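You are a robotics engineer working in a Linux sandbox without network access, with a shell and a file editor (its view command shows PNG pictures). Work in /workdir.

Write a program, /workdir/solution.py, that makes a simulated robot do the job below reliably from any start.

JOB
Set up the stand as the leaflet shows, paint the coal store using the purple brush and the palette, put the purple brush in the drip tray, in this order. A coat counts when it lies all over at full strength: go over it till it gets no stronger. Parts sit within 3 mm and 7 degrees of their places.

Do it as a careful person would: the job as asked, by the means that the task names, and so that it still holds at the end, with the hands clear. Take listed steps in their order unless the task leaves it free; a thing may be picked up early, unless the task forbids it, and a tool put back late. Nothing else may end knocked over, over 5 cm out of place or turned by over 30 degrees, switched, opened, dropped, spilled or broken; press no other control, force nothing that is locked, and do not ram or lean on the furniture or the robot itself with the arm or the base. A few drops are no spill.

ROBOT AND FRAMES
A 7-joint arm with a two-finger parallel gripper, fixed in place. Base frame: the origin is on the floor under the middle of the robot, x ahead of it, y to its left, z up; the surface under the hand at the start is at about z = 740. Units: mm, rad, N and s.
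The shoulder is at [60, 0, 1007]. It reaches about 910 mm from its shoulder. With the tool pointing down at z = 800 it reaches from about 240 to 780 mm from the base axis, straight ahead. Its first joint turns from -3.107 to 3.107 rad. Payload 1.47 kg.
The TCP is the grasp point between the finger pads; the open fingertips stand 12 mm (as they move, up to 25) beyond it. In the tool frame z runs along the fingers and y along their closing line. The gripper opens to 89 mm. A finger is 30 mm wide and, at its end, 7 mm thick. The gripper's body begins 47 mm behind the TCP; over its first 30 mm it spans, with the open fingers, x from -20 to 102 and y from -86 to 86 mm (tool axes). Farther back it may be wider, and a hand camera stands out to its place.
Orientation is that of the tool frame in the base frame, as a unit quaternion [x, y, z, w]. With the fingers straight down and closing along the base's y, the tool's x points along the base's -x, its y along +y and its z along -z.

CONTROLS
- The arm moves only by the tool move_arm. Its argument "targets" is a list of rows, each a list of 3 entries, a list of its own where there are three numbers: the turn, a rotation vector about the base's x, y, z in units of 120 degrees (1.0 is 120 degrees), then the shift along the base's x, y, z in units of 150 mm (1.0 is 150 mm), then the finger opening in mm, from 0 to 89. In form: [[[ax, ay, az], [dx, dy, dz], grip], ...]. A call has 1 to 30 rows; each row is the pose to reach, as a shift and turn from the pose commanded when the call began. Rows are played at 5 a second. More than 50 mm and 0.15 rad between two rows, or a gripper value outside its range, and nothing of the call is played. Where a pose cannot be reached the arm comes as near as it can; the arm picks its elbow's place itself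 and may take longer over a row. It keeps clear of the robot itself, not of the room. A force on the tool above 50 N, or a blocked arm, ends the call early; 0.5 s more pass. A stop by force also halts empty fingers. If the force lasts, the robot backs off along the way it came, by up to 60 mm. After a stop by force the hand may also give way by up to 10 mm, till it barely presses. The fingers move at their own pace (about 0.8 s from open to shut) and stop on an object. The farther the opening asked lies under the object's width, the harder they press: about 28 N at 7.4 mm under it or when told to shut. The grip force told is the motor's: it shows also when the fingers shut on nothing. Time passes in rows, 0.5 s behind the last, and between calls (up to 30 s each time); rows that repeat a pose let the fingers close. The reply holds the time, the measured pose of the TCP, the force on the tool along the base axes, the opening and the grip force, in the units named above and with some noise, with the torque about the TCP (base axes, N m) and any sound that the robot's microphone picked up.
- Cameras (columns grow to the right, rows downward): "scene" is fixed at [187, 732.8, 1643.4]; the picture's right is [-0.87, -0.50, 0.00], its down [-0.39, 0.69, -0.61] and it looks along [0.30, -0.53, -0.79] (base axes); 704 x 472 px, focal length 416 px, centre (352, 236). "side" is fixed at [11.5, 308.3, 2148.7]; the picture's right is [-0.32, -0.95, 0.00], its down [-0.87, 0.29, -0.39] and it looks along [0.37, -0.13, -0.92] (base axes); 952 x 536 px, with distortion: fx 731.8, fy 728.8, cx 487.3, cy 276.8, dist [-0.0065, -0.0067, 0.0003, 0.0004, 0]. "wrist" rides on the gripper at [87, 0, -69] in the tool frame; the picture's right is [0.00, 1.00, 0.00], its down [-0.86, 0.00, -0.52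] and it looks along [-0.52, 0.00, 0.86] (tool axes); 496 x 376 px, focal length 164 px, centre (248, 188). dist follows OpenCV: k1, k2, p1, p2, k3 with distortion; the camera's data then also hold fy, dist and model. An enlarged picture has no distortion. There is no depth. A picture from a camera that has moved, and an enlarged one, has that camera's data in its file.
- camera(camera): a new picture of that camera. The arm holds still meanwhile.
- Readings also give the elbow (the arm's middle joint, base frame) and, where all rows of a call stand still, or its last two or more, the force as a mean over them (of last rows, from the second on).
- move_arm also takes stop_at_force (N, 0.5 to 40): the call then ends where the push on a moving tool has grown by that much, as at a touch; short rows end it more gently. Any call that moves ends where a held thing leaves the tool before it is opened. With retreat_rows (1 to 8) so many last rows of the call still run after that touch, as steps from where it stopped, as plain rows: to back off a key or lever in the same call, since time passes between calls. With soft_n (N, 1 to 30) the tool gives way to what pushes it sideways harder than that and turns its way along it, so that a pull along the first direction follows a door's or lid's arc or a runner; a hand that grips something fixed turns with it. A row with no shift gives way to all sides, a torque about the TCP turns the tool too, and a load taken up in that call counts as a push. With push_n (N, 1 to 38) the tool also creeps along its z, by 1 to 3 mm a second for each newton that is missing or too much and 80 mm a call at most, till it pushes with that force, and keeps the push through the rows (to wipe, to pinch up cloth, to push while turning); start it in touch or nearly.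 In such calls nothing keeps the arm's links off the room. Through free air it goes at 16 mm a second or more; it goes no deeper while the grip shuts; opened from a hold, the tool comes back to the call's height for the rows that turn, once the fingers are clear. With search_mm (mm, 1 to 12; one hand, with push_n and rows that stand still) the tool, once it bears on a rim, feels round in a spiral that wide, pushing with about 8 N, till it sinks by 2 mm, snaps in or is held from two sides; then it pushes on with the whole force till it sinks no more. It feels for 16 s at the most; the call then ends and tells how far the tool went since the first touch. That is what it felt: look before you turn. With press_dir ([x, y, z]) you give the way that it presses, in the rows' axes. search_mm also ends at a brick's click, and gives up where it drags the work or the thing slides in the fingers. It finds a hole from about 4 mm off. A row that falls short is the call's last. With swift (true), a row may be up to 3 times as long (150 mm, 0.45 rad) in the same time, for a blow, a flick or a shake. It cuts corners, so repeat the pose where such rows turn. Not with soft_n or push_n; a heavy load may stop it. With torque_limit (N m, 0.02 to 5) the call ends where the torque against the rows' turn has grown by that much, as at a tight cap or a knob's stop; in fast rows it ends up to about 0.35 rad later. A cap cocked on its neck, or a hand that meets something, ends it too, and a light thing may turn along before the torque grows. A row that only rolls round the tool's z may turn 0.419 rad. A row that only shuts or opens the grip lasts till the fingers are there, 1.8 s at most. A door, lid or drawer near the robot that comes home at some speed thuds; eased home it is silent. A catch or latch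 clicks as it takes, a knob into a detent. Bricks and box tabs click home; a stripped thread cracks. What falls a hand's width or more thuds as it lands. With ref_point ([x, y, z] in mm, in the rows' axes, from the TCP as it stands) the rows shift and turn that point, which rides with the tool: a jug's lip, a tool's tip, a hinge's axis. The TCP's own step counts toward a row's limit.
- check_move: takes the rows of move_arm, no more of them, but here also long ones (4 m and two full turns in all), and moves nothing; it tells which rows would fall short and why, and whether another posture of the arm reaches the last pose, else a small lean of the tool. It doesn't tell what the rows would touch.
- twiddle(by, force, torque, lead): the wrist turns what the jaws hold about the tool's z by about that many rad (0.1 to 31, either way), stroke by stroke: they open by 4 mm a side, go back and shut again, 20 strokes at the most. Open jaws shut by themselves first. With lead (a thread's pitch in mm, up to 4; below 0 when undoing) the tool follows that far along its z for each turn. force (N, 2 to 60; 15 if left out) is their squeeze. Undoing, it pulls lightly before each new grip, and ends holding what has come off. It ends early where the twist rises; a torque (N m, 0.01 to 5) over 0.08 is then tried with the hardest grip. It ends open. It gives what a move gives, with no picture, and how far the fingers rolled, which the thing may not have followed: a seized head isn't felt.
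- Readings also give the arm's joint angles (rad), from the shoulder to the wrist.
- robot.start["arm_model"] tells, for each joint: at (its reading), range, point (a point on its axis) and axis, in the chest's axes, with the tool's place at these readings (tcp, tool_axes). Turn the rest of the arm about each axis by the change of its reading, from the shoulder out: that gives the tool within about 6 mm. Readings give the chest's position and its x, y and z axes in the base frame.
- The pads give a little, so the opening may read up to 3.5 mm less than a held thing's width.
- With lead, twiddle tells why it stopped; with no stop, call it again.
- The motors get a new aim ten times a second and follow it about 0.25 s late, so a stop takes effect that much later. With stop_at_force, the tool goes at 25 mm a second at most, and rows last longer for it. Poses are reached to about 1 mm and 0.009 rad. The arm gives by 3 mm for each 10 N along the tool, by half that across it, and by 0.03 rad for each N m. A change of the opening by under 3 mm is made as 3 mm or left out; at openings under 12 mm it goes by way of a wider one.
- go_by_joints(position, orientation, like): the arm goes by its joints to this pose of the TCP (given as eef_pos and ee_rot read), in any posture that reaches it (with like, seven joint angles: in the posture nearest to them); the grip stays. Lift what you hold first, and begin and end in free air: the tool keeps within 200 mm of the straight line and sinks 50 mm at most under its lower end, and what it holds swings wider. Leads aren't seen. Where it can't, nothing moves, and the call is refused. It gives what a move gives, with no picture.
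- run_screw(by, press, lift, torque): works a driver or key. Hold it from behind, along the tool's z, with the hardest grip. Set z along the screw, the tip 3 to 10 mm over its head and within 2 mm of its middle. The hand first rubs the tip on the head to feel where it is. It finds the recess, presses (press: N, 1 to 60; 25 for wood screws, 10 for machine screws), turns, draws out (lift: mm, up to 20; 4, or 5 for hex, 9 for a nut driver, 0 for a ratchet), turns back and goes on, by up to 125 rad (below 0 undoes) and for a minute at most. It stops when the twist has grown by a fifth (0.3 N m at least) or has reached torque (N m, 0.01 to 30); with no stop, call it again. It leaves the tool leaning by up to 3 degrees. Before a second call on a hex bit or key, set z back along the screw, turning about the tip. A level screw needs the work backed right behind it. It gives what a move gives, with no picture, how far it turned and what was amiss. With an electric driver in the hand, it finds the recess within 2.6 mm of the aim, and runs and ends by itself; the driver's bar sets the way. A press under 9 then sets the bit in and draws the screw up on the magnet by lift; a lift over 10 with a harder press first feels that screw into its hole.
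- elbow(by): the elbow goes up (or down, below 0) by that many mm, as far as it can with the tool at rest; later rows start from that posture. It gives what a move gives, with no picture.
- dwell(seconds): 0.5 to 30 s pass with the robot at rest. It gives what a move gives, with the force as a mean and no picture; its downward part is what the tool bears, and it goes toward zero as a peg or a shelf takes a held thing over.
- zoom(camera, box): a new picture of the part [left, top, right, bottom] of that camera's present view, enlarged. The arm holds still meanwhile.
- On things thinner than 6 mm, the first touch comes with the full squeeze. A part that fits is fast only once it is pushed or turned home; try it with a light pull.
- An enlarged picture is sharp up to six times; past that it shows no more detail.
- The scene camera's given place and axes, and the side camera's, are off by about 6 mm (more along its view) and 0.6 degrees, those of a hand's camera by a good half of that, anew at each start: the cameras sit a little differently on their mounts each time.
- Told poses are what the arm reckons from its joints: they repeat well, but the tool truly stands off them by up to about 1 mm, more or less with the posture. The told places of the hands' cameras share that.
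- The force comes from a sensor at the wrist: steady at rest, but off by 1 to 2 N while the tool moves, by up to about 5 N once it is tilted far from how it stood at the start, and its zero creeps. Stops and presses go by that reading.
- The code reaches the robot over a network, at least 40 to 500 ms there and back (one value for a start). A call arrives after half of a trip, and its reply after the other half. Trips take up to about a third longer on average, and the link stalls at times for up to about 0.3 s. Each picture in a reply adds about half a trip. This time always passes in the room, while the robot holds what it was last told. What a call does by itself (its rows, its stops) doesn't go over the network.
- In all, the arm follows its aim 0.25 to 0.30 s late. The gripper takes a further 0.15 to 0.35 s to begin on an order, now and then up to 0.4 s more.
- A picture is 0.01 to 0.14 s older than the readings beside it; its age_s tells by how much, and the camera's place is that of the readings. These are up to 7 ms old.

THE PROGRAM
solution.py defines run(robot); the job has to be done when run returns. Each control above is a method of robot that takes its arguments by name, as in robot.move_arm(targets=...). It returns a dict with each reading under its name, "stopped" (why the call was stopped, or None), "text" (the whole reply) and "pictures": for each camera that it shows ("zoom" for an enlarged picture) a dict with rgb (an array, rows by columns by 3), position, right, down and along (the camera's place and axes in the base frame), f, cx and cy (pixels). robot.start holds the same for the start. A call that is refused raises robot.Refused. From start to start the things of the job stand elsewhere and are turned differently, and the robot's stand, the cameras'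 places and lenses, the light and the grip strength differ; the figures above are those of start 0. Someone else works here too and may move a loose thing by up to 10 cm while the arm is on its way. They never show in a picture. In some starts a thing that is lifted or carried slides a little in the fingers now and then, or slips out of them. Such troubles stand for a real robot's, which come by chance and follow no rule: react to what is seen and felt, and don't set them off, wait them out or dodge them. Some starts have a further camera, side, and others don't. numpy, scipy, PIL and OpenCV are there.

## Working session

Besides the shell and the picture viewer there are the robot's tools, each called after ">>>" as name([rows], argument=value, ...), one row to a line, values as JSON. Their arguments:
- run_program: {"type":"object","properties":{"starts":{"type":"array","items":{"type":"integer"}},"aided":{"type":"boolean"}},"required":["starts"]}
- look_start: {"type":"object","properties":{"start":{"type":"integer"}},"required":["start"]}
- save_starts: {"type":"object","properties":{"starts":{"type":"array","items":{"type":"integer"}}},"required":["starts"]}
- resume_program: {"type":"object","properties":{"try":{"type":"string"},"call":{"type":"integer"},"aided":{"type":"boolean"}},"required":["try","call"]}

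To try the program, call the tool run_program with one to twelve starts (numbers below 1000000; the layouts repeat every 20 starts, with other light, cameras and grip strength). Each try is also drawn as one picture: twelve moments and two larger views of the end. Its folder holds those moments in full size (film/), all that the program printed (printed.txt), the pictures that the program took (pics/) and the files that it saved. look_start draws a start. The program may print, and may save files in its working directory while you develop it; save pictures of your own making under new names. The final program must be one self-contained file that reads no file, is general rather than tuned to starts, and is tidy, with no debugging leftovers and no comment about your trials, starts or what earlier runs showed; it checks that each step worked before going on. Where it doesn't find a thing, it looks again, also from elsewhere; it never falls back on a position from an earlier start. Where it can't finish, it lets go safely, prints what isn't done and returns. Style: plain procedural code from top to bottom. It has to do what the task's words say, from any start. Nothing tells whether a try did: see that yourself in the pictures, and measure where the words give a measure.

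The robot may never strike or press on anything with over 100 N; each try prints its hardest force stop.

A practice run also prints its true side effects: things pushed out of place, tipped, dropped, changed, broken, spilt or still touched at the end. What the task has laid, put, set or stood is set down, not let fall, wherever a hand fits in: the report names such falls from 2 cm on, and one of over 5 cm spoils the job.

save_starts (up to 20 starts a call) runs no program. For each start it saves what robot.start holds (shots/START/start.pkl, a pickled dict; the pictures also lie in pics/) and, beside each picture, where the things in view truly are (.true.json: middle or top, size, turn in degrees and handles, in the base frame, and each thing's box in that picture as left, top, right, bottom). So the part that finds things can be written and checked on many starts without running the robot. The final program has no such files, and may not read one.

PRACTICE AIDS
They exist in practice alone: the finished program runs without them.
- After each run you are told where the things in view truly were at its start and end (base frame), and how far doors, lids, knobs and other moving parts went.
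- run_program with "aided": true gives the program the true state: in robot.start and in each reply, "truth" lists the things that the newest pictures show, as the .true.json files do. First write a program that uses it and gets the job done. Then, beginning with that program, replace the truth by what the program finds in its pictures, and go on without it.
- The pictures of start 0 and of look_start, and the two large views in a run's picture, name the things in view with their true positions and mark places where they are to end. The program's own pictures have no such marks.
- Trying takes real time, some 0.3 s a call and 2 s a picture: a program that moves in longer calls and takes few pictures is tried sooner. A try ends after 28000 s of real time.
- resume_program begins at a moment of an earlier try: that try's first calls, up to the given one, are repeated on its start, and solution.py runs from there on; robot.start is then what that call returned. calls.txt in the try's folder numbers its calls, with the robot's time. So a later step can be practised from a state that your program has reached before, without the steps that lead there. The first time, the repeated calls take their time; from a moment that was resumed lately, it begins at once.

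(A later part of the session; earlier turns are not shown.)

```bash
cd /workdir && cat dev/p2_stand.py dev/p3_parts.py
```

```text
# ---------------------------------------------------------------- finding the stand

def overhead(target, height, sideways=0, tilts=(10, 20, 30, 40, 0)):
    """A reachable pose and posture with the hand's camera over a point, or as near as it gets."""
    heading = bearing_from_shoulder(target)
    out = pose(rz=heading)[:3, 0]
    goals = []
    for back, tilt in product((0, -40, 40, -80, 80, 130, 180, 240, 300), tilts):
        T = pose(rz=heading) @ pose(ry=-tilt) @ hand(sideways)
        T[:3, 3] = target + [0, 0, height] - back * out - (T @ NOMINAL_CAMERA)[:3, 3]
        goals.append(T)
    q, ok = inverse(goals)
    if not ok.any():
        raise Trouble("no pose to look from")
    return goals[ok.argmax()], q[ok.argmax()]


def stand_guesses(pics):
    """Places where something of the stand's colour and size lies, the likeliest first."""
    xs = np.arange(-1000, 1000, 5.0)
    guesses = []
    for pic in pics:
        image, valid = plan_view(pic, pose(z=TABLE_Z), xs, xs, STAND_TOP)
        colour = log_colour(image)
        colour -= np.median(colour[valid], axis=0)
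        wood = (valid & (colour[..., 2] < -0.16) & (colour[..., 1] > -0.03) & (colour[..., 0] > -0.3)).astype(np.float32)
        for yaw in range(0, 180, 5):
            kernel = np.zeros((81, 81), np.float32)
            for w, d, value in ((350, 200, -1.0), (304, 156, 1.0)):
                cv2.fillConvexPoly(kernel, np.int32(apply(pose(rz=yaw), oblong(w, d, 0))[:, :2] / 5 + 40.5), value)
            _, score, _, (i, j) = cv2.minMaxLoc(cv2.filter2D(wood, -1, kernel) / (kernel > 0).sum())
            guesses.append((score, xs[i], xs[j], yaw))
    distinct = []
    for score, x, y, yaw in sorted(guesses, reverse=True):
        if score > 0.25 and all(norm(T[:2, 3] - [x, y]) > 80 for T in distinct):
            distinct.append(pose(x, y, TABLE_Z, rz=yaw))
    return distinct[:3]


def find_stand():
    pics = [picture(raw, S.mount if name == "wrist" else None) for name, raw in S.robot.start["pictures"].items()]
    for heading in (None, 0, 50, -50, 100, -100):
        if heading is not None:
            swing(*overhead(apply(pose(rz=heading), [550, 0, TABLE_Z]), 460))
            pics = [zoom(248, 188, 1)]
        for guess in stand_guesses(pics):
            swing(*overhead(guess[:3, 3], 420))
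            pic = photo(apply(guess, STAND.solids[0]), 70)
            guess = min(stand_guesses([pic]) or [guess], key=lambda T: norm((T - guess)[:3, 3]))
            fits = [fit(STAND, guess @ pose(rz=yaw), [pic], (18, 18, 4, 0, 0, 7)) for yaw in (0, 180)]
            S.stand, share = max(fits, key=lambda found: found[1])
            note("stand", [round(f[1], 2) for f in fits], S.stand[:3, 3], bearing(S.stand[:, 0]))
            if share > 0.6:
                return
    raise Trouble("the stand was not found")


def calibrate():
    """Find how the camera really sits on the hand, from views of the stand all round."""
    pics, poses = [], []
    for sideways, tilt, x in ((-140, 10, 0), (-70, -20, 60), (0, 25, 0), (70, -20, -60), (140, 10, 0)):
        goal, q = overhead(apply(S.stand, [x, -70, 0]), 330, sideways, (tilt, tilt + 10, tilt + 20, tilt + 30))
        swing(goal, q)
        pic = photo(apply(S.stand, STAND.solids[0]), 15)
        T, share = fit(STAND, S.stand, [pic], (12, 12, 6, 0, 0, 2))
        note("calibration view", share, T[:3, 3])
        if share > 0.5:
            pics.append(pic)
            poses.append(T)
    if len(pics) < 3:
        raise Trouble("the stand cannot be seen well enough")
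    for reach in (3, 2):
        marks = []
        for pic, T in zip(pics, poses):
            points, uv, normals = seen_edges(STAND, T, pic)
            offsets, weights = edge_offsets(pic, uv, normals, reach)
            marks.append((apply(inv(T), points), uv + offsets[:, None] * normals, normals * weights[:, None]))

        def misfit(x):
            stand = S.stand @ pose(*x[6:9], rz=x[9])
            rows = [[(stand[2, 3] - TABLE_Z) * 2]]
            for pic, (points, uv, normals) in zip(pics, marks):
                pic.frame = pic.tool @ S.mount @ pose(*x[:6])
                rows.append(((project(pic, apply(stand, points)) - uv) * normals).sum(1))
            return np.concatenate(rows)

        x = least_squares(misfit, np.zeros(10), loss="soft_l1", f_scale=0.4).x
        note("calibration", x, np.median(abs(misfit(x))))
        misfit(x)
        S.mount, S.stand = S.mount @ pose(*x[:6]), S.stand @ pose(*x[6:9], rz=x[9])
        poses = [S.stand] * len(pics)
    note("mount", S.mount[:3, 3], turn_of(inv(NOMINAL_CAMERA) @ S.mount), "stand", S.stand[:3, 3], bearing(S.stand[:, 0]))
    return pics


def survey(spots):
    """Pictures of the table from high over several spots of the stand's frame."""
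    pics = []
    for x, y in spots:
        swing(*overhead(apply(S.stand, [x, y, 0]), 420))
        pics += [zoom(u, v, 2.1) for u in (140, 356) for v in (60, 200)]
    return pics


# ---------------------------------------------------------------- finding the parts

UPRIGHT = np.eye(4)
XS, YS = np.arange(-460, 480, 1.5), np.arange(-290, 300, 1.5)  # the part of the table that is searched


def part(name, shape, rests, probe, colour, place=None, period=0, grips=(), grip_z=0, sinks=0,
         tilts=(0, 15, -15, 30, -30, 45, -45, 56, 66)):
    """A loose thing.

    rests: how it may lie, each with the height of its outline; probe, colour: points on it and their
    colour against the stand's wood; place: where its foot belongs in the stand's frame; period: the
    turn after which it looks the same (0 if round); grips: (heading, width) pairs; sinks: how deep
    its socket is; tilts: how the hand may lean against it.
    """
    return SimpleNamespace(**locals(), T=None, done=False)


def all_round(width):
    return [(heading, width) for heading in range(0, 360, 15)]


def four_ways(w, d):
    return [(0, d), (180, d), (90, w), (270, w)]


def on_side(height, middle, turn=0):
    return pose(z=height, ry=90) @ pose(z=-middle, rz=turn)


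def brush(name, colour, place, grip_z, headings, tilts):
    return part(name, BRUSH, [], None, colour, place, 0, [(heading, 9.5) for heading in headings], grip_z, 18, tilts)


def part_list():
    """The parts in the leaflet's order."""
    pots = [part(f"{name} pot", POT, [(UPRIGHT, 69)], ring(7, 70), colour, (x, 50, 8), 0, all_round(34), 42, 14)
            for name, x, colour in (("brown", -90, (-0.91, 0.34, 0.09)), ("red", -30, (-0.52, 0.66, -0.02)),
                                    ("cream", 30, (0.27, -0.14, 0.15)), ("grey", 90, (-0.16, -0.18, 0.37)))]
    cups = [part("thimble cup", CUP, [(UPRIGHT, 26)], ring(13, 24), (-0.75, -0.69, 0.31), (-126, y, 14), 0, all_round(29), 20, 8)
            for y in (-10, -56)]
    return pots + [
        part("sponge", SPONGE, [(UPRIGHT, 29)], ring(6, 30), (-0.26, -0.48, -0.62), (-134, 50, 14), 180, four_ways(20, 32), 20, 8),
        *cups,
        part("palette", PALETTE, [(UPRIGHT, 16)], ring(9, 18), (-0.55, 0.66, -0.29), (62, -32, 16), 180, four_ways(42, 52), 10, 6),
        part("beaker", BEAKER, [(UPRIGHT, 48)], ring(20.5, 48), (0.2, -0.19, 0.34), (-62, -32, 12), 0, all_round(44), 38, 10),
        part("handle", HANDLE, [(UPRIGHT, 46)], ring(12, 48), (-0.13, 0.05, 0.01), (0, -44, 5), 90, all_round(34), 40, 17),
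        part("cradle", CRADLE, [(UPRIGHT, 14)], ring(17, 10), (-0.78, -0.07, 0.32), (0, -44, 53), 180, four_ways(54, 68), 7, 9),
        part("coal store", STORE, [(UPRIGHT, 52)], ring(12, 58), (-0.75, -0.16, 0.43), (0, -44, 63), 360, four_ways(49, 60), 45, 4),
        *[brush("red brush", (-0.55, 1.15, 0.15), (130, y, 4), 74, (0, 12, -12, 168, 180, 192), (-40, -48, -56, 58, 66)) for y in (8, -48)]]


def colour_at(pics, points):
    """The colour of some points in the pictures that show them, leaving out glare."""
    seen = []
    for pic in pics:
        uv = project(pic, points)
        keep = in_view(pic, uv) & ~hidden(points, pic.frame[:3, 3], pic.blockers, 1)
        seen.append(log_colour(sample(pic.rgb, uv[None])[0, keep]))
    seen = np.vstack(seen)
    return np.median(seen[seen[:, 0] <= np.quantile(seen[:, 0], 0.6)], axis=0) if len(seen) else np.full(3, 9.0)


def colour_gap(colour, item):
    weights = np.array([0.4, 1, 1])
    return norm((colour - S.wood - item.colour) * weights, axis=-1) / (0.6 + norm(item.colour * weights))


def layer(pics, xs, ys, z):
    """The edges and the colours that the pictures agree on at one height."""
    field, colour, count = (np.zeros((len(ys), len(xs), k), np.float32) for k in (2, 3, 1))
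    for pic in pics:
        image, valid = plan_view(pic, S.stand, xs, ys, z)
        x, y, w, h = cv2.boundingRect(valid.astype(np.uint8))
        if w:
            box = np.s_[y:y + h, x:x + w]
            field[box] += edge_field(image[box], 0.7) * valid[box][..., None]
            colour[box] += image[box] * valid[box][..., None]
            count[box] += valid[box][..., None]
    return field / (count + 0.5), log_colour(colour / np.maximum(count, 1))


def candidates(item, rest, level, pics, xs, ys, count=3):
    """The poses where a part's outline and colour fit the pictures best."""
    field, colour = layer(pics, xs, ys, level)
    step = xs[1] - xs[0]
    points, along = apply(rest, item.shape.edges[:, :3]), item.shape.edges[:, 3:6] @ rest[:3, :3].T
    keep = (abs(points[:, 2] - level) < 2.5) & (abs(along[:, 2]) < np.where(item.shape.edges[:, 12] > 0, 0.6, 0.03))
    points, along = points[keep], along[keep]
    half = int(norm(points[:, :2], axis=1).max() / step) + 2

    def spread_over(image, points, weights):
        kernel = np.zeros((2 * half + 1,) * 2, np.float32)
        np.add.at(kernel, tuple(np.rint(points[:, 1::-1] / step + half).astype(int).T), weights / len(points))
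        return cv2.filter2D(np.ascontiguousarray(image), -1, kernel, borderType=cv2.BORDER_CONSTANT)

    lying = rest[2, 2] < 0.5
    yaws = range(-20, 21) if item.shape is LEAFLET else range(0, 360, 3) if lying else range(0, 180, 3) if item.period > 90 else [0]
    scores = [sum(spread_over(field[..., k], apply(pose(rz=yaw), points), doubled(apply(pose(rz=yaw + 90), along))[:, k])
                  for k in (0, 1)) for yaw in yaws]
    mean = np.dstack([spread_over(colour[..., k], ring(2, 0) if lying else item.probe, 1) for k in range(3)])
    score = np.max(scores, axis=0) - np.maximum(colour_gap(mean, item) - 0.08, 0)
    found = []
    for _ in range(count):
        _, best, _, (i, j) = cv2.minMaxLoc(score)
        yaw = yaws[np.argmax([s[j, i] for s in scores])]
        if best > 0.1:
            found += [S.stand @ pose(xs[i], ys[j], rz=yaw + flip) @ rest for flip in (0, 180)[:1 + lying]]
        cv2.circle(score, (i, j), int(20 / step), -1, -1)
    return found


def best_views(pics, shape, T, count=4):
    """The pictures that show the most of a shape, and show it largest."""
    worth = [len(seen_edges(shape, T, pic)[0]) * (pic.f / norm((pic.frame - T)[:3, 3])) ** 0.5
             if in_view(pic, project(pic, T[:3, 3]), -200) else 0 for pic in pics]
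    return [pics[i] for i in np.argsort(worth)[::-1][:count] if worth[i] > 0]


def others(item):
    return [other for other in S.things if other is not item and other.T is not None]


def middle(item, T):
    return apply(T, [0, 0, item.shape.corners[:, 2].max() / 2])


def blockers_of(item, near):
    """The solids that may hide something near a point."""
    return [planes for other in others(item) if norm(middle(other, other.T)[:2] - near[:2]) < 150
            for planes in placed_planes(other.shape, other.T)] + placed_planes(STAND, raised(S.stand, -1))


def refit(item, T, pics, reach=4):
    """Fit a part that rests near T."""
    if T[2, 2] < 0.5:
        about, spread = pose(*middle(item, T), rz=bearing(T[:, 2])), (3 * reach, reach, 0.7, 0, 0.5, 0.7 * reach)
    else:
        about, spread = T, (reach, reach, 0.7, 0, 0, 0 if not item.period else 45 if item.period == 90 else 1.5 * reach)
    return fit(item.shape, T, best_views(pics, item.shape, T), spread, about, blockers_of(item, T[:3, 3]))


def likeness(item, T, pics):
    """A part fitted near T, and how well edges and colour agree that it is there."""
    T, share = refit(item, T, pics)
    return T, share - 1.5 * max(0, colour_gap(colour_at(pics, apply(T, item.probe)), item) - 0.12)


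def is_free(item, T):
    """Whether no other part is known to be at this place."""
    return all(norm(middle(item, T) - middle(other, other.T)) > 8 + 12 * (item.shape is not BRUSH)
               for other in others(item) if other.shape is not TRAY)


def locate_brush(item, pics):
    """A brush is a bar of its handle's colour, with the bright ferrule and the tan bristles beyond one end."""
    item.T = None
    colour = layer(pics, XS, YS, 14)[1]

    def along(T, z0, z1):
        points = apply(T, np.linspace([0, 0, z0], [0, 0, z1]))
        return sample(colour, (points[None, :, :2] - [XS[0], YS[0]]) / (XS[1] - XS[0]))[0].mean(0)

    count, labels = cv2.connectedComponents((colour_gap(colour, item) < 0.25).astype(np.uint8))
    for label in range(1, count):
        j, i = np.nonzero(labels == label)
        (x, y), size, angle = cv2.minAreaRect(np.c_[XS[i], YS[j]].astype(np.float32))
        if 90 < max(size) < 125 and min(size) < 16:
            ways = [pose(x, y, rz=angle + 90 * (size[1] > size[0]) + flip) @ on_side(16, 55.7) for flip in (0, 180)]
            T = S.stand @ max(ways, key=lambda T: along(T, 116, 132) @ [1, 0, 1] - along(T, 138, 145)[2])
            if is_free(item, T):
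                item.T = T


def locate(item, pics):
    """Look for a part in the pictures."""
    if item.shape is BRUSH:
        return locate_brush(item, pics)
    item.T, best = None, 0.42
    for rest, level in item.rests:
        for guess in candidates(item, rest, level, pics, XS, YS):
            if is_free(item, guess):
                T, score = likeness(item, guess, pics)
                note("  candidate", item.name, score, (inv(S.stand) @ T)[:3, 3], turn_of(inv(S.stand) @ T), colour_at(pics, apply(T, item.probe)) - S.wood)
                if score > best:
                    item.T, best = T, score


def find_leaflet(pics):
    board = part("leaflet", LEAFLET, [], ring(10, 16, y=20), (0.35, -0.17, 0.3))
    guesses = candidates(board, UPRIGHT, 15, pics, np.arange(-400, 400, 1.5), np.arange(90, 300, 1.5))
    fits = [fit(LEAFLET, T, best_views(pics, LEAFLET, T, 6), (25, 3, 0, 0, 0, 1)) for T in guesses]
    if not fits:
        raise Trouble("the leaflet was not found")
    S.leaflet = max(fits, key=lambda found: found[1])[0]


def list_things():
    S.parts = part_list()
    S.steps = [S.parts[a:b] for a, b in ((0, 4), (4, 10), (10, 11), (11, 12), (12, 14))]
    S.handle, S.cradle, S.store = S.parts[-5:-2]
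    S.palette = next(item for item in S.parts if item.shape is PALETTE)
    S.brush = brush("purple brush", (-0.28, 0.4, 1.1), None, 58, (0, 12, -12), (105, 110, 115))
    S.tray = part("drip tray", TRAY, [(UPRIGHT, 12)], ring(12, 4), (0.37, -0.19, 0.33), period=180)
    S.things = [*S.parts, S.brush, S.tray]
```

```bash
cd /workdir && cat dev/p4_room.py dev/p5_hands.py
```

```text
# ---------------------------------------------------------------- keeping clear

MARGINS = (1, 3, 6, 12, 24)
MAP_CORNER, MAP_CELL, MAP_SIZE = np.array([-700, -500]), 2, (550, 700)
NEIGHBOURS = [block(300, 204, 0, 28, -492, 31), block(230, 150, 0, 50, -580, -155), block(44, 32, 0, 35, -417, -109),
              block(32, 20, 0, 24, -416, -181), block(70, 50, 0, 16, 418, -112), apply(pose(-590, 165), LEAFLET.solids[0])]


def map_room(without=None):
    """Height maps of all that is on the table, one for each margin to be kept."""
    to_stand = inv(S.stand)
    board = apply(to_stand @ S.leaflet, LEAFLET.solids[0] * [1.03, 1, 1] - [0, 4, 0])
    solids = STAND.solids + S.rack + NEIGHBOURS + [board]
    solids += [apply(to_stand @ other.T, solid) for other in others(without) for solid in other.shape.solids]
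    heights = np.zeros(MAP_SIZE, np.float32)
    for corners in solids:
        mask = np.zeros(MAP_SIZE, np.uint8)
        cv2.fillConvexPoly(mask, cv2.convexHull(np.int32((corners[:, :2] - MAP_CORNER) / MAP_CELL * 16)), 1, shift=4)
        j, i = np.nonzero(mask)
        tops = ConvexHull(corners).equations
        tops = tops[tops[:, 2] > 0.4]
        z = (-(np.c_[i, j] * MAP_CELL + MAP_CORNER) @ tops[:, :2].T - tops[:, 3]) / tops[:, 2]
        heights[j, i] = np.maximum(heights[j, i], np.minimum(z.min(1), corners[:, 2].max()))
    S.maps = [cv2.dilate(heights, cv2.getStructuringElement(cv2.MORPH_ELLIPSE, (margin // MAP_CELL * 2 + 1,) * 2))
              for margin in MARGINS]


@lru_cache(None)
def hand_points(opening):
    """Points all over the hand, its camera and the wrist, in the tool's frame."""
    points = []
    camera, wrist = block(86, 52, -135, -47, 62), turned((48, -300), (48, -150), n=12)
    socket = np.vstack([block(70, 70, -170, -95, -36), oblong(42, 70, -46)])
    for corners in gripper_solids(opening) + [camera, socket, wrist]:
        step = 4 if corners[:, 2].max() > 0 else 9
        grid = np.array(list(product(*[np.linspace(a, b, int((b - a) / step) + 2) for a, b in zip(corners.min(0), corners.max(0))])))
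        planes = ConvexHull(corners).equations
        depth = (grid @ planes[:, :3].T + planes[:, 3]).max(1)
        points += [grid[(depth < 0.01) & (depth > -0.8 * step)], make_shape([corners], step=step).edges[:, :3], corners]
    return np.vstack(points)


def moving_points():
    """Points all over the hand and what it holds, in the tool's frame."""
    if S.held is None:
        return hand_points(int(S.grip))
    return np.vstack([hand_points(int(S.width)), apply(S.hold, S.held.shape.edges[::3, :3])])


def room(poses, points, above=1.0):
    """For each pose, how many of the margins these points keep while they stay so far above things."""
    P = apply(inv(S.stand) @ np.reshape(poses, (-1, 4, 4)), points)
    i, j = np.moveaxis(np.clip(np.rint((P[..., :2] - MAP_CORNER) / MAP_CELL).astype(int), 0, np.flip(MAP_SIZE) - 1), -1, 0)
    return sum((P[..., 2] - heights[j, i]).min(1) > above for heights in S.maps)


def arm_is_clear(q):
    """For each posture, whether the wrist and the forearm stay off all that is on the table."""
    pivots = forward(q)[2]
    balls = np.tile(np.eye(4), (5, len(q), 1, 1))
    balls[..., :3, 3] = np.linspace(pivots[:, 4], (pivots[:, 4] + pivots[:, 3]) / 2, 5)
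    return room(balls, turned((52, 0), (37, -37), (0, -52), n=8)).reshape(5, -1).min(0) >= 4


def polar(T, q):
    """A tool pose as bearing, reach, height, the hand's heading against the bearing, and its lean."""
    beta = bearing_from_shoulder(T[:3, 3])
    R = pose(rz=-beta) @ T @ pose(rx=180)
    heading = bearing([R[0, 0] + R[1, 1], R[1, 0] - R[0, 1]])
    heading += 360 * round((-np.degrees(q[6]) - heading) / 360)
    return np.r_[beta, norm(T[:2, 3] - S.pivots[0, :2]), T[2, 3], heading, turn_of(pose(rz=-heading) @ R)[:2]]


def from_polar(rows):
    return np.array([pose(*S.pivots[0, :2], rz=beta) @ pose(reach, 0, z, rz=heading) @ pose(rx=lean_x, ry=lean_y) @ pose(rx=180)
                     for beta, reach, z, heading, lean_x, lean_y in rows])


def arc(a, b, step, turn):
    """Poses from one polar pose to another, at most a step and a turn apart."""
    rough = from_polar(np.linspace(a, b, 13))
    need = max(norm(np.diff(rough[:, :3, 3], axis=0), axis=1).max() / step, norm(turn_of(rough[1:] @ inv(rough[:-1])), axis=1).max() / turn)
    return from_polar(np.linspace(a, b, int(12 * need) + 2))


def way_up(p, q, height):
    """From a polar pose to a height: straight up as far as the arm gets, then drawn in as far as it has to be."""
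    top = np.r_[p[:2], max(p[2], height), p[3:]]
    straight, drawn_in = np.linspace(top, p, 9), np.linspace(top, top - [0, 240, 0, 0, 0, 0], 9)
    ok = inverse(from_polar([*straight, *drawn_in]), q)[1].reshape(2, 9)
    ok[:, -1] = True
    return straight[ok[0].argmax()], drawn_in[ok[1].argmax()]


def travel(goal, q=None):
    """Go to a pose: up, over all that is in the way, and down. What is held stays as upright as it is."""
    q = inverse(goal)[0][0] if q is None else q
    points = moving_points()
    if S.held is not None:  # it may slide down in the fingers
        points = np.vstack([points, apply(inv(S.tool) @ raised(S.tool @ S.hold, -15), S.held.shape.edges[::3, :3])])
    start, end = polar(S.tool, S.joints), polar(goal, q)
    for height, reach in product(np.arange(min(start[2], end[2]), TABLE_Z + 480, 15), (1000, 640, 560)):
        (up, a), (down, b) = way_up(start, S.joints, height), way_up(end, q, height)
        a[1], b[1] = min(a[1], reach), min(b[1], reach)
        stops = start, up, a, b, down, end
        across = np.vstack([arc(p, r, 12, 6) for p, r in zip(stops[1:4], stops[2:5])])
        if room(across, points, 15).min() >= 4:
            postures, ok = inverse(across[::3], np.linspace(S.joints, q, len(across))[::3])
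            if ok[1:].all() and arm_is_clear(postures).all():
                break
    else:
        raise Trouble("there is no free way for the hand")
    path = []
    for p, r in zip(stops, stops[1:]):
        if abs(p - r).max() > 0.01:
            leg = list(arc(p, r, 40 if S.held is None else 30, 7.5))
            path += leg[1:] + leg[-1:]
    for k in range(0, len(path), 20):
        stopped = play([(turn_of(T @ inv(S.tool)), (T - S.tool)[:3, 3]) for T in path[k:k + 20]])
        if stopped:
            raise Trouble(stopped)
    note("travel", len(path), "rows, height", height - TABLE_Z, "joints", S.joints, "planned", q)
    if norm((goal - S.tool)[:3, 3]) > 5:
        raise Trouble("the hand did not get there")

# ---------------------------------------------------------------- picking and seating

SPARE = 14  # how much wider than a thing the fingers open
CRAMP = np.array([np.inf, 9, 4, 1.5, 0.5, 0])  # the cost of keeping only so many margins


def posture_costs(poses, points, lift):
    """How awkward each tool pose is, with the pose so much above it; infinite if it cannot be taken."""
    poses, index = np.unique(np.round(poses, 4) + 0.0, axis=0, return_inverse=True)
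    costs = CRAMP[np.concatenate([room(some, points) for some in np.array_split(poses, len(poses) // 200 + 1)])]
    free = np.isfinite(costs)
    if free.any():
        q, ok = inverse(poses[free])
        ok &= inverse(raised(poses[free], lift), q)[1] & arm_is_clear(q)
        costs[free] += np.where(ok, (q[:, 6] / 2.7) ** 4 + 0.1 * abs(q[:, 6]) + 0.3 * abs(q[:, 4])
                                + 4 * np.maximum(0, 0.95 - q[:, 3]) + 8 * np.maximum(0, 0.55 - q[:, 5]), np.inf)
    return costs[index.ravel()]


def grips_for(item, width, shifts, skews):
    """Ways to take a part across a width as it lies: the tool in the part's frame, and a cost."""
    floor = max(apply(item.T, item.shape.corners)[:, 2].min() - 4.5, TABLE_Z + 2)
    rim = item.sinks if item.place and item.place[2] < STAND_TOP else 0
    tips = oblong(31, width, tip_reach(width))
    for heading, tilt, shift in product([heading for heading, w in item.grips if w == width], item.tilts, shifts):
        G = pose(rz=heading) @ pose(x=shift) @ hand(0, tilt)
        tool = item.T @ raised(G, max(item.grip_z, rim + 2 - apply(G, tips)[:, 2].min()))
        up = [0, 0, 1] - tool[2, 1] * tool[:3, 1]
        G = inv(item.T) @ pose(*up * max(0, floor - apply(tool, tips)[:, 2].min()) / max(up[2], 0.5)) @ tool
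        x, y, z = apply(inv(G), item.shape.edges[:, :3]).T
        overlap = tip_reach(width) - z[(abs(x) < 13) & (abs(y) > width / 2 - 0.6)].min(initial=99)
        if abs(tool[2, 1]) < 0.25 and tool[2, 2] < -0.25 and overlap > 4:
            cost = 20 / overlap + abs(tilt) / 25 * (item.shape is not BRUSH) + abs(shift) / 8 + 0.5 * (width != item.grips[0][1])
            pinch = apply(G, tips).mean(0)
            for skew in skews:
                yield pose(*pinch, rz=skew) @ pose(*-pinch) @ G, cost + abs(skew) / 2


def plan(item, places, shifts=(0,), skews=(0,)):
    """The easiest grip that serves both for taking a part and for putting it at one of the places."""
    best = SimpleNamespace(cost=np.inf)
    for width in {width for _, width in item.grips}:
        ways = list(grips_for(item, width, shifts, skews))
        if not ways:
            continue
        grips, costs = map(np.array, zip(*ways))
        costs += posture_costs(item.T @ grips, np.vstack([hand_points(width + SPARE), hand_points(width)]), 60)
        few = np.argsort(costs)[:1000 // len(places)]
        grips, costs = grips[few], costs[few]
        putting = posture_costs([place @ G for G in grips for place in places], hand_points(width + 8), 50)
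        total = costs[:, None] + putting.reshape(len(grips), -1)
        i, k = np.unravel_index(total.argmin(), total.shape)
        if total[i, k] < best.cost:
            best = SimpleNamespace(cost=total[i, k], grip=grips[i], width=width, place=places[k])
    if np.isfinite(best.cost):
        note("plan", item.name, best.cost, "tilt", np.degrees(np.arctan2(best.grip[2, 0], -best.grip[2, 2])), "at", best.grip[:3, 3], "width", best.width, "place", (inv(S.stand) @ best.place)[:3, 3], bearing((inv(S.stand) @ best.place)[:, 0]))
    return best


def plan_seating(item):
    map_room(item)
    return plan(item, [S.stand @ pose(*item.place, rz=yaw) for yaw in range(0, 360, item.period or 15)])


def plan_fetching(item):
    """How to bring a part to an open spot of the table within easy reach."""
    map_room()
    spots = np.array([S.stand @ pose(x, y) for x in range(-300, 301, 20) for y in range(-160, 101, 20)])
    space = sum(room(spots, turned((r, 1), (r / 2, 1), n=16), 0) for r in (35, 50, 65))
    reach = norm(spots[:, :2, 3] - S.pivots[0, :2], axis=1)
    spots = spots[np.argsort(((reach - 520) / 90) ** 2 - space)[:8]]
    map_room(item)
    return plan(item, [spot @ pose(rz=yaw) for spot in spots for yaw in range(0, 360, 20)],
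                (0, 12, -12, 24, -24), (0, 10, -10) if item.period > 90 else (0,))


def look_at(item, T, margin=12):
    return photo(apply(T, item.shape.corners), margin)


def look_from(eyes, points):
    """Take a picture of some points from whichever of these places the camera gets to most easily."""
    map_room()
    in_room = [planes for other in others(None) for planes in placed_planes(other.shape, other.T)]
    in_room += placed_planes(LEAFLET, S.leaflet) + placed_planes(STAND, S.stand)
    in_hand = [ConvexHull(solid).equations for solid in gripper_solids(S.width)]
    in_hand += placed_planes(S.held.shape, S.hold) if S.held else []
    goals, costs = [], []
    for rank, eye in enumerate(eyes):
        if hidden(points, eye, in_room, -0.5).any():
            continue
        for heading, tilt in product(range(0, 360, 30), (0, 20, 35, -20)):
            T = S.stand @ hand(heading, tilt)
            T[:3, 3] += eye - (T @ S.mount)[:3, 3]
            rays = apply(inv(T @ S.mount), points)
            if (abs(rays[:, :2]) < rays[:, 2:] * [1.25, 0.95]).all() \
                    and not hidden(apply(inv(T), points), S.mount[:3, 3], in_hand, 3).any():
                goals.append(T)
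                costs.append(0.4 * rank + norm(turn_of(T @ inv(S.tool))) / 100)
    if goals:
        costs += posture_costs(raised(np.array(goals), -15), moving_points(), 15)
    if np.isinf(min(costs, default=np.inf)):
        return None
    travel(goals[costs.argmin()])
    return photo(points, 15)


def confirm(item, pics, reach):
    """Measure a part afresh where it should be, with one more picture."""
    pics.append(look_at(item, item.T, 10 + reach))
    T, share = refit(item, item.T, pics, reach)
    debug_fit(item, T, pics[-1])
    note("confirm", item.name, share, (inv(item.T) @ T)[:3, 3], turn_of(inv(item.T) @ T))
    item.T = T if share > 0.35 else None
    if item.T is None:
        raise Trouble(f"the {item.name} is not where it was")


def guarded(goal, force=6):
    if move(goal, 10, stop_at_force=force):
        raise Trouble("the hand met something")


def take(item, way):
    if np.isinf(way.cost):
        raise Trouble(f"there is no way to hold the {item.name}")
    grip, width = way.grip, way.width

    def over(gap):
        tool = item.T @ grip
        tips = apply(tool, oblong(31, width, tip_reach(width + SPARE)))
        return raised(tool, apply(item.T, item.shape.corners)[:, 2].max() + gap - tips[:, 2].min())

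    fingers(width + SPARE)
    map_room()
    travel(over(max(20, 80 - np.ptp(apply(item.T, item.shape.corners)[:, 2]))))
    pics = []
    confirm(item, pics, 6)
    guarded(over(6))
    confirm(item, pics, 3)
    guarded(item.T @ grip)
    fingers(width - 8)
    note("gripped", S.width, S.reply["grasp_force"], S.reply["wrist_force"])
    S.taken_from, item.T = item.T, None
    if not -(7 if item.shape is SPONGE else 3) < S.width - width < 7:
        raise Trouble(f"the {item.name} is not between the fingers")
    S.held, S.hold = item, inv(S.tool) @ S.taken_from
    S.hold[1, 3] -= apply(S.hold, [0, 0, grip[2, 3]])[1]


def check_hold():
    """Measure how the held thing sits in the fingers: it may have slid in them."""
    item = S.held
    T = S.tool @ S.hold
    corners = apply(T, item.shape.corners)
    pic = photo(np.vstack([corners, corners - [0, 0, 20]]), 6)
    firm = fit(item.shape, T, [pic], (0.6, 0.3, 0.6, 0.3, 0.3, 0.6), about=S.tool)
    slid = [fit(item.shape, raised(T, -slide), [pic], (3, 0.7, 3, 1, 4 + slide / 3, 2), about=S.tool) for slide in range(0, 35, 5)]
    T, share = max([firm] + [(U, share - 0.1 - 0.1 * max(0, U[2, 3] - T[2, 3])) for U, share in slid], key=lambda found: found[1])
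    note("hold", firm[1], np.array([f[1] for f in slid]), (inv(S.tool) @ T)[:3, 3] - S.hold[:3, 3], turn_of(inv(S.tool) @ T @ inv(S.hold)), S.width)
    debug_fit(item, T, pic)
    if share < 0.3:
        raise Trouble(f"the {item.name} is not seen in the fingers")
    S.hold = inv(S.tool) @ T


def aim(item, place):
    """Where the held part has to go, measured from just above that place."""
    local = inv(S.stand) @ place
    held = placed_planes(item.shape, S.tool @ S.hold)
    if item.place[2] > STAND_TOP:
        base = S.parts[S.parts.index(item) - 1]
        T, share = fit(base.shape, base.T, [look_at(base, base.T)], (1.5, 1.5, 1, 0, 0, 3),
                       blockers=held + blockers_of(base, base.T[:3, 3]))
        note("base here", share, (inv(base.T) @ T)[:3, 3], turn_of(inv(base.T) @ T))
        return T @ pose(z=item.place[2] - base.place[2], rz=round(bearing((inv(T) @ place)[:, 0]) / 90) * 90)
    spot = apply(S.stand, [*item.place[:2], STAND_TOP])
    pic = photo(spot, 75)
    stand, share = fit(STAND, S.stand, [pic], (1.5, 1.5, 1, 0, 0, 0.3), S.stand @ local, held + blockers_of(item, spot)[:-1])
    note("stand here", share, (inv(S.stand @ local) @ stand @ local)[:3, 3])
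    debug_fit(SimpleNamespace(name="stand", shape=STAND), stand, pic)
    return stand @ local


def press_home():
    """Press down gently, giving way to the sides, till the hand sinks no more."""
    for _ in range(6):
        height = S.tool[2, 3]
        stopped = play([(np.zeros(3), np.zeros(3))] * 10, push_n=3, soft_n=1, press_dir=[0, 0, -1])
        note("  pressed", height - S.tool[2, 3], S.reply["wrist_force"], S.reply.get("mean force"), stopped)
        if height - S.tool[2, 3] < 1:
            break


def release():
    S.held = None
    fingers(S.width + 8)
    move(raised(S.tool, 45), 10)


def set_down(place):
    """Put what is held down on something flat."""
    item = S.held
    map_room()
    travel(raised(place, 40) @ inv(S.hold))
    if not move(raised(place, 2) @ inv(S.hold), 4, stop_at_force=2):
        press_home()
    release()
    item.T = place


def seat(item, place):
    map_room()
    for miss in [np.zeros(3)] * 2 + [*ring(1.6, 0, n=6), *ring(3, 0, n=8)]:
        travel(raised(place, item.sinks + 35) @ inv(S.hold))
        check_hold()
        target = aim(item, place)
        if not move(pose(*miss) @ raised(target, item.sinks + 2) @ inv(S.hold), 10, stop_at_force=3):
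            note("  free", S.reply["wrist_force"], S.reply.get("mean force"))
            press_home()
        note("seating", miss, (inv(target) @ S.tool @ S.hold)[:3, 3], turn_of(inv(target) @ S.tool @ S.hold))
        if (inv(target) @ S.tool @ S.hold)[2, 3] < 3:
            break
    else:
        raise Trouble(f"the {item.name} does not go into its place")
    release()
    check_seat(item, target)


def check_seat(item, target):
    """See that a part stands level and deep in its place."""
    pic = look_at(item, target, 16)
    blockers = blockers_of(item, target[:3, 3])
    lean, turn = 4 if item.shape is BRUSH else 1, 3 * (item.period > 0)
    level = fit(item.shape, target, [pic], (1.2, 1.2, 0.7, lean, lean, turn), blockers=blockers)
    askew = fit(item.shape, raised(target, 3), [pic], (4, 4, 5, 12, 12, 2 * turn), blockers=blockers)
    note("seated", level[1], (inv(target) @ level[0])[:3, 3], turn_of(inv(target) @ level[0]), "or", askew[1], (inv(target) @ askew[0])[:3, 3], turn_of(inv(target) @ askew[0]))
    debug_fit(item, level[0], pic)
    T, share = level if level[1] > askew[1] - 0.15 else askew
    error = inv(target) @ T
    item.done = share > 0.35 and error[2, 3] < 3 and norm(turn_of(error)[:2]) < 4 + lean
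    item.T = level[0] if item.done else T if share > 0.45 else None
    note_truth(item)
    if not item.done:
        raise Trouble(f"the {item.name} does not sit in its place")


def get_clear():
    """Set down what is held, where it was taken if possible, and lift the hand."""
    item = S.held
    if item is not None:
        try:
            map_room()
            travel(raised(S.taken_from, 35) @ inv(S.hold))
        except Trouble:
            pass
        move(raised(S.tool, TABLE_Z - apply(S.tool @ S.hold, item.shape.corners)[:, 2].min() - 3), 4, stop_at_force=2)
    release()


def is_tape(pic, T):
    """Whether a picture shows the yellow tape at the foot of the front gable of a store that stands at T."""
    colour = colour_at([pic], apply(T, TAPE)) - S.wood
    note("tape?", colour)
    return colour[2] < -0.7


def look_at_gable(T):
    """A picture of the front gable of a store that stands at T."""
    eyes = [apply(T, [x, -y, z]) for y, z in ((150, 110), (160, 150), (170, 190), (150, 220), (220, 280)) for x in (0, 60, -60)]
    pic = look_from(eyes, apply(T, GABLE))
    if pic is None:
        raise Trouble("the coal store's gable cannot be seen")
    return pic


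def find_tape():
    """Look at one gable of the coal store, and turn its frame so that the taped one is at the front."""
    near, far = sorted([S.store.T, S.store.T @ pose(rz=180)], key=lambda T: norm(apply(T, [0, -99, 0]) - S.pivots[0]))
    try:
        pic, S.store.T = look_at_gable(near), near
    except Trouble:
        pic, S.store.T = look_at_gable(far), far
    confirm(S.store, [pic], 6)
    if not is_tape(pic, S.store.T):
        S.store.T = S.store.T @ pose(rz=180)
```

```bash
cd /workdir && cat dev/p6_paint.py dev/p7_run.py dev/hook.py; cat lg.sh; cat dev/t_det4.py dev/t_state.py dev/t_plan.py; ls dev runs sv
```

```text
# ---------------------------------------------------------------- painting

PAINT_TOP = 18  # of the paint on the palette
TRAY_FLOOR = 4
WALL = pose(y=-29.5, rx=90)  # in the store's frame: x to the right, y up, z out of the taped gable
STROKES = (42, 32.5, 23, 13.5)  # their heights on the gable


def brush_pose(frame, tip, heading, pitch):
    """The brush with its tip at a point of a frame, pointing along heading and down by pitch."""
    return frame @ pose(*tip, rz=heading) @ pose(ry=90 + pitch) @ pose(z=-150)


def on_wall(x, z, depth):
    """The brush at the gable. Strokes run square to the stand, which keeps the store from turning."""
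    foot = (inv(S.stand) @ S.store.T @ WALL)[:3, 3]
    return brush_pose(S.stand, foot + [x, depth, z], 90, 15)


def easiest(places, lift):
    """Of several places for the held thing, the one that is easiest for the arm."""
    costs = posture_costs(np.array(places) @ inv(S.hold), hand_points(int(S.width)), lift) + 0.05 * np.arange(len(places))
    note("easiest", costs)
    if np.isinf(costs.min()):
        raise Trouble(f"the {S.held.name} cannot be brought there")
    return places[costs.argmin()]


def take_brush():
    if S.held is None:
        map_room(S.brush)
        take(S.brush, plan(S.brush, [on_wall(0, min(STROKES), 0)]))
        move(raised(S.tool, 50))
        check_hold()


def bristles_are_red():
    points = apply(S.tool @ S.hold, block(1, 3, 140, 146))
    colour = colour_at([photo(points, 25)], points) - S.wood
    note("bristles", colour)
    return colour[1] > 0.4


def load_brush():
    """Touch the paint on the palette till the bristles are red."""
    map_room()
    back = bearing((inv(S.palette.T) @ S.stand)[:, 1])
    place = easiest([brush_pose(S.palette.T, (0, 0, PAINT_TOP), back + turn, pitch) for pitch in (45, 35) for turn in (0, 10)], 30)
    travel(raised(place, 20) @ inv(S.hold))
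    for deeper in (1, 3, 5):
        check_hold()
        move(raised(place, 5) @ inv(S.hold), 10, stop_at_force=2)
        st = move(raised(place, -deeper) @ inv(S.hold), 0.4, stop_at_force=1)
        note('dip', st and st[:20], apply(inv(S.palette.T) @ S.tool @ S.hold, [0, 0, 150]), S.reply['wrist_force'])
        move(raised(place, 20) @ inv(S.hold))
        if bristles_are_red():
            return
    raise Trouble("the brush takes no paint")


def stroke(z, end, depth):
    """Brush from the gable's middle to both its sides and back, at one height."""
    travel(on_wall(0, z, -20) @ inv(S.hold))
    check_hold()
    across = np.r_[np.linspace(0, -end, 9), -end, np.linspace(-end, end, 17), end, np.linspace(end, 0, 9)]
    course = [(0, -10), (0, -5), (0, -2), (0, -0.5), *[(x, depth) for x in across], (0, -5), (0, -20), (0, -20)]
    for k in range(0, len(course), 30):
        stopped = play([(np.zeros(3), (on_wall(x, z, d) @ inv(S.hold) - S.tool)[:3, 3]) for x, d in course[k:k + 30]])
        if stopped:
            raise Trouble(stopped)


def wall_redness():
    """Measure where the store stands and, always from the same place, how red each square of the gable is."""
    if S.view is None:
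        pic = look_at_gable(S.store.T)
        S.view = S.tool
    else:
        map_room()
        travel(S.view)
        pic = photo(apply(S.store.T, GABLE), 15)
    T = S.store.T
    S.store.T, share = fit(STORE, T, [pic], (1.5, 1.5, 0.5, 0.3, 0.3, 3), blockers=blockers_of(S.store, T[:3, 3]))
    note('store', share, (inv(T) @ S.store.T)[:3, 3], turn_of(inv(T) @ S.store.T))
    note_truth(S.store)
    if share < 0.35:
        raise Trouble("the coal store is no longer in its place")
    image = plan_view(pic, S.store.T @ WALL, np.arange(-17, 17, 0.25), np.arange(11, 45, 0.25), 0)[0]
    debug_wall(pic)
    return log_colour(cv2.resize(image.astype(np.float32), (5, 5), interpolation=cv2.INTER_AREA))[..., 1]


def paint():
    """Give the gable coat after coat, till it is red all over and gets no stronger."""
    take_brush()
    redness, depth = wall_redness(), 1.2
    if S.bare is None:
        S.bare = redness
    for _ in range(5):
        for z, end in zip(STROKES, (16, -16, 16, -16)):
            load_brush()
            stroke(z, end, depth)
        before, redness = redness, wall_redness()
        coat = redness - S.bare
        note("coat", np.median(coat), coat.min(), "gain", (redness - before).max(), "\n", coat[::-1])
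        if coat.min() < max(0.12, 0.7 * np.median(coat)):
            depth += 0.5
        elif (redness - before).max() < 0.2 * np.median(coat):
            S.painted = True
            return
    raise Trouble("the coat does not come to full strength")


def lay_brush():
    """Lay the purple brush in the middle of the drip tray."""
    def place():
        map_room(S.tray)
        return easiest([S.tray.T @ pose(rz=turn) @ on_side(TRAY_FLOOR + 10, 75) for turn in (0, 180)], 70)

    take_brush()
    goal = raised(place(), 70)
    map_room()
    travel(goal @ inv(S.hold))
    check_hold()
    confirm(S.tray, [], 8)
    set_down(raised(place(), -5))
    confirm(S.brush, [], 5)
    S.brush.done = (abs(apply(inv(S.tray.T) @ S.brush.T, [[0, 0, 0], [0, 0, 150]])) < [86, 21, 13]).all()
    note("in tray", apply(inv(S.tray.T) @ S.brush.T, [[0, 0, 0], [0, 0, 150]]))
    if not S.brush.done:
        raise Trouble("the purple brush does not lie in the tray")

# ---------------------------------------------------------------- the job

SURVEY = (-300, -120), (-200, 60), (-70, -130), (70, 60), (200, -120), (300, 40)


def get_ready(robot):
    S.robot, S.mount, S.grip, S.held, S.looks = robot, NOMINAL_CAMERA, 89, None, 0
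    S.view, S.bare, S.painted = None, None, False
    read(robot.start)
    learn_arm(robot.start)
    list_things()
    find_stand()
    near = calibrate()
    pics = survey(SURVEY)
    S.wood = colour_at(pics, apply(S.stand, np.linspace([-140, -72, STAND_TOP], [140, -72, STAND_TOP])))
    find_leaflet(pics + near)
    for item in S.things:
        locate(item, pics)
    S.rack = [apply(inv(S.stand) @ item.T, block(32, 64, z - 5, z + 5, 11)) for item in S.things for z in (33, 102)
              if item.shape is BRUSH and item.T is not None]


def look_again():
    """Survey the table from other places than before, and find what is not where it was."""
    S.looks += 1
    move(raised(S.tool, max(0, TABLE_Z + 260 - S.tool[2, 3])))
    if S.held is None:
        fingers(89)
    pics = survey(np.add(SURVEY, apply(pose(rz=140 * S.looks), [45, 0, 0])[:2]))
    for item in S.things:
        if item.T is not None and not item.done and item.shape is not BRUSH and likeness(item, item.T, pics)[1] < 0.42:
            item.T = None
    for item in S.things:
        if item.T is None and item is not S.held:
            locate(item, pics)


def next_part(left):
    """Within a step the order is free: a part that is hard to get at waits till others have made room."""
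    efforts = []
    for item in left:
        effort = 0 if len(left) == 1 else 7 if item.T is None else plan_seating(item).cost
        efforts.append(effort if effort <= 7 else min(effort, plan_fetching(item).cost))
        if efforts[-1] < 7:
            break
    return left[np.argmin(efforts)]


def put_in_place(item):
    if item is S.store:
        find_tape()
    way = plan_seating(item)
    if way.cost > 6:
        detour = plan_fetching(item)
        if detour.cost + 3 < way.cost:
            take(item, detour)
            set_down(detour.place)
            confirm(item, [], 9)
            way = plan_seating(item)
    take(item, way)
    seat(item, way.place)
    if item is S.store and not is_tape(look_at_gable(item.T), item.T):
        item.done = False
        raise Trouble("the taped gable is not at the front")


def persist(step, *needed):
    """Do a step with the things that it needs, and try again after troubles."""
    for attempt in range(5):
        try:
            for item in needed:
                if item.T is None and item is not S.held:
                    look_again()
                    if item.T is None:
                        raise Trouble(f"the {item.name} was not found")
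            return step()
        except Trouble as trouble:
            note("TROUBLE", trouble)
            if attempt == 4:
                raise
            if S.held is not S.brush:
                get_clear()


def run(robot):
    try:
        get_ready(robot)
        for step in S.steps:
            while left := [item for item in step if not item.done]:
                item = next_part(left)
                checkpoint(item.name)
                persist(lambda: put_in_place(item), item)
        checkpoint("painting")
        if not S.painted:
            persist(paint, S.brush)
        checkpoint("tray")
        persist(lay_brush, S.brush, S.tray)
    except Trouble as trouble:
        get_clear()
        left = [f"put the {item.name} in place" for item in S.parts if not item.done]
        left += ["paint the gable"] * (not S.painted) + ["lay the purple brush in the tray"] * (not S.brush.done)
        print(f"Stopped, as {trouble}. Not done: {', '.join(left)}.")
        note("GAVE UP", trouble)
    move(raised(S.tool, max(0, TABLE_Z + 280 - S.tool[2, 3])))


import pickle, time, os
np.set_printoptions(precision=2, suppress=True, linewidth=200)
_log = []
def note(*a):
    with open("log.txt", "a") as f:
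        print(f"[{S.reply.get('clock')}]", *[round(float(v), 2) if isinstance(v, (float, np.floating)) else v for v in a], file=f)
def debug_fit(item, T, pic):
    k = 2
    im = cv2.resize(pic.rgb, None, fx=k, fy=k, interpolation=cv2.INTER_CUBIC)[..., ::-1].copy()
    for u, v in seen_edges(item.shape, T, pic)[1]:
        cv2.circle(im, (int(((u + .5) * k - .5) * 16), int(((v + .5) * k - .5) * 16)), 14, (0, 255, 0), -1, cv2.LINE_AA, 4)
    _log.append(1)
    note('   fit picture', len(_log))
    cv2.imwrite(f"fit{len(_log):03d}_{item.name.replace(' ', '_')}.jpg", im)
    tr = [t for t in S.reply.get("truth", [])]
    pickle.dump(dict(name=item.name, T=T, pic=SimpleNamespace(**{k: v for k, v in vars(pic).items() if k != "clear"}), stand=S.stand, held=S.held is item, width=S.width, truth=tr), open(f"fit{len(_log):03d}.pkl", "wb"))

def note_truth(item):
    if "truth" not in S.reply: return
    S.reply = S.robot.dwell(seconds=0.5)
    key = {"brown pot": "brown", "red pot": "red paint", "cream pot": "cream", "grey pot": "grey", "red brush": "round brush"}.get(item.name, item.name)
    for t in S.reply.get("truth", []):
        if key in t["name"]:
            c = apply(inv(S.stand), t.get("centre", t.get("top")))
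            note("      TRUTH", t["name"], c, "yaw", (t.get("yaw", 0) - bearing(S.stand[:, 0]) + 180) % 360 - 180, "tilt", t.get("tilt"), "foot", t.get("foot_top_z"))
class _Count:
    def __init__(self, robot, n=0):
        self._r, self.n, self.start, self.Refused = robot, n, robot.start, robot.Refused
    def __getattr__(self, name):
        f = getattr(self._r, name)
        def g(**k):
            self.n += 1
            return f(**k)
        return g
def checkpoint(label):
    if hasattr(S.robot, "n"):
        note("CHECKPOINT", S.robot.n, label)
        pickle.dump({k: v for k, v in vars(S).items() if k not in ("robot", "layer", "maps")}, open(f"state{S.robot.n}.pkl", "wb"))
_run, _get_ready = run, get_ready
def get_ready(robot):
    if robot.start["clock"] > 1:
        folder, n = open("/workdir/resume.txt").read().split()
        S.view, S.bare, S.painted = None, None, False
        vars(S).update(pickle.load(open(f"/workdir/runs/{folder}/state{n}.pkl", "rb")))
        S.robot, S.layer = _Count(robot, int(n)), (None, None)
        old, held = S.things, S.held
        list_things()
        for item, was in zip(S.things, old):
            item.T, item.done = was.T, was.done
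            if was.period == 360: item.period = 360
            if was is held: S.held = item
    else:
        _get_ready(_Count(robot))
def debug_wall(pic):
    _log.append(1)
    im = plan_view(pic, S.store.T @ pose(y=-29, rx=90), np.arange(-28, 28, 0.2), np.arange(-2, 70, 0.2), 0)[0][::-1]
    cv2.imwrite(f'w_{len(_log):03d}.png', im[..., ::-1])
    pickle.dump((SimpleNamespace(**{k: v for k, v in vars(pic).items() if k != "clear"}), S.store.T, S.wood), open(f'w_{len(_log):03d}.pkl', 'wb'))
grep -v -E "candidate|calibration|fit picture|leaflet" /workdir/runs/$1/log.txt | tail -n +3
from off import *
load_parts(globals(),'p1_base','p2_stand','p3_parts')
only=sys.argv[1].split(',')
for s in map(int,sys.argv[2:]):
    t0=time.time()
    d=pickle.load(open(f'/workdir/sv/{s}.pkl','rb')); S.stand=d['stand']; pics=d['pics']
    S.wood=colour_at(pics,apply(S.stand,np.linspace([-140,-72,22],[140,-72,22])))
    list_things(); print('start',s)
    for it in S.things:
        if any(o in it.name for o in only): locate(it,pics)
    print([(n,xy,round(y)) for n,xy,y in truth(s) if any(o in n for o in only)],round(time.time()-t0,1))
from off import *
import glob
load_parts(globals(),'p1_base','p2_stand','p3_parts','p4_room','p5_hands',*[f[13:-3] for f in glob.glob('/workdir/dev/p6_*.py')])
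def load(run,n):
    vars(S).update(pickle.load(open(f'/workdir/runs/{run}/state{n}.pkl','rb')))
    old,held=S.things,S.held
    list_things()
    for item, was in zip(S.things, old):
        item.T, item.done = was.T, was.done
        if was is held: S.held=item
from off import *
load_parts(globals(),'p1_base','p2_stand','p3_parts','p4_room','p5_hands')
key={'brown pot':'brown','red pot':'red paint','cream pot':'cream','grey pot':'grey','thimble cup':'cup','coal store':'store','drip tray':'tray','red brush':'round brush'}
def setup(s):
    st=pickle.load(open(f'/workdir/shots/{s}/start.pkl','rb')); learn_arm(st); read(st); S.held=None; S.grip=89
    S.stand,S.leaflet=pickle.load(open(f'/workdir/sv/l{s}.pkl','rb'))
    tr=truth(s); list_things()
    for it in S.things:
        k=[i for i,t in enumerate(tr) if key.get(it.name,it.name) in t[0]][0]; n,xy,y=tr.pop(k)
        it.T=S.stand@(pose(*xy)@on_side(16,75) if it.shape is BRUSH else pose(*xy,rz=y))
    S.rack = [apply(inv(S.stand) @ item.T, block(32, 64, z - 5, z + 5, 11)) for item in S.things for z in (33, 102) if item.shape is BRUSH]
    S.store.period=360
if __name__=='__main__':
  note=lambda *a:None
  def tl(p): return '' if np.isinf(p.cost) else f" t{np.degrees(np.arctan2(p.grip[2, 0], -p.grip[2, 2])):.0f} s{norm(p.grip[:2,3]):.0f}"
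  for s in map(int,sys.argv[1:]):
    t0=time.time(); setup(s); out=[]
    for it in S.parts:
        p=plan_seating(it)
        if p.cost>4.5:
            f=plan_fetching(it); out.append(f'{it.name} {p.cost:.1f}{tl(p)} fetch {f.cost:.1f}{tl(f)}')
            if f.cost<p.cost:
                it.T=f.place; out[-1]+=f' to {(inv(S.stand)@it.T)[:2,3]} then {plan_seating(it).cost:.1f}'
        it.T=S.stand@pose(*it.place)
    print(s,' | '.join(out),round(time.time()-t0,1),flush=True)
dev:
hook.py
kin.py
lib0.py
off.py
p1_base.py
p2_stand.py
p3_parts.py
p4_room.py
p5_hands.py
p6_paint.py
p7_run.py
r_noise.py
t_b.py
t_br.py
t_cal.py
t_col.py
t_det.py
t_det2.py
t_det3.py
t_det4.py
t_hold.py
t_leaf.py
t_map.py
t_map2.py
t_mos.py
t_plan.py
t_rack.py
t_shape.py
t_shape_b.py
t_state.py
t_sweep.py
t_tape.py
t_wall.py
t_why.py
t_x.py
truthlib.py
util.py
x0.py
x1.py

runs:
002_start0
003_start0
004_start0
005_start0
006_start0
007_start0
008_start0
009_start0
009_start1
010_start10
010_start2
010_start3
010_start4
010_start5
010_start6
010_start7
010_start8
010_start9
011_start11
011_start12
011_start13
011_start14
011_start15
011_start16
011_start17
011_start18
011_start19
012_start10
012_start12
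013_start12
013_start2
014_start12
015_start12
015_start2
016_start12
017_start0
017_start15
018_start0
019_start0
020_start0
021_start0
022_start0
023_start0
024_start1
024_start11
024_start15
024_start18
024_start3
024_start5
025_start1
025_start11
025_start15
025_start16
025_start18
025_start2
025_start3
025_start4
025_start6
025_start7
025_start8
025_start9

sv:
0.pkl
1.pkl
10.pkl
11.pkl
12.pkl
13.pkl
14.pkl
15.pkl
16.pkl
17.pkl
18.pkl
19.pkl
2.pkl
3.pkl
4.pkl
5.pkl
6.pkl
7.pkl
8.pkl
9.pkl
l0.pkl
l1.pkl
l10.pkl
l11.pkl
l12.pkl
l13.pkl
l14.pkl
l15.pkl
l16.pkl
l17.pkl
l18.pkl
l19.pkl
l2.pkl
l3.pkl
l4.pkl
l5.pkl
l6.pkl
l7.pkl
l8.pkl
l9.pkl
m.png
shape_beaker.png
shape_cradle.png
shape_cup.png
shape_handle.png
shape_palette.png
shape_pot.png
shape_sponge.png
shape_store.png
```

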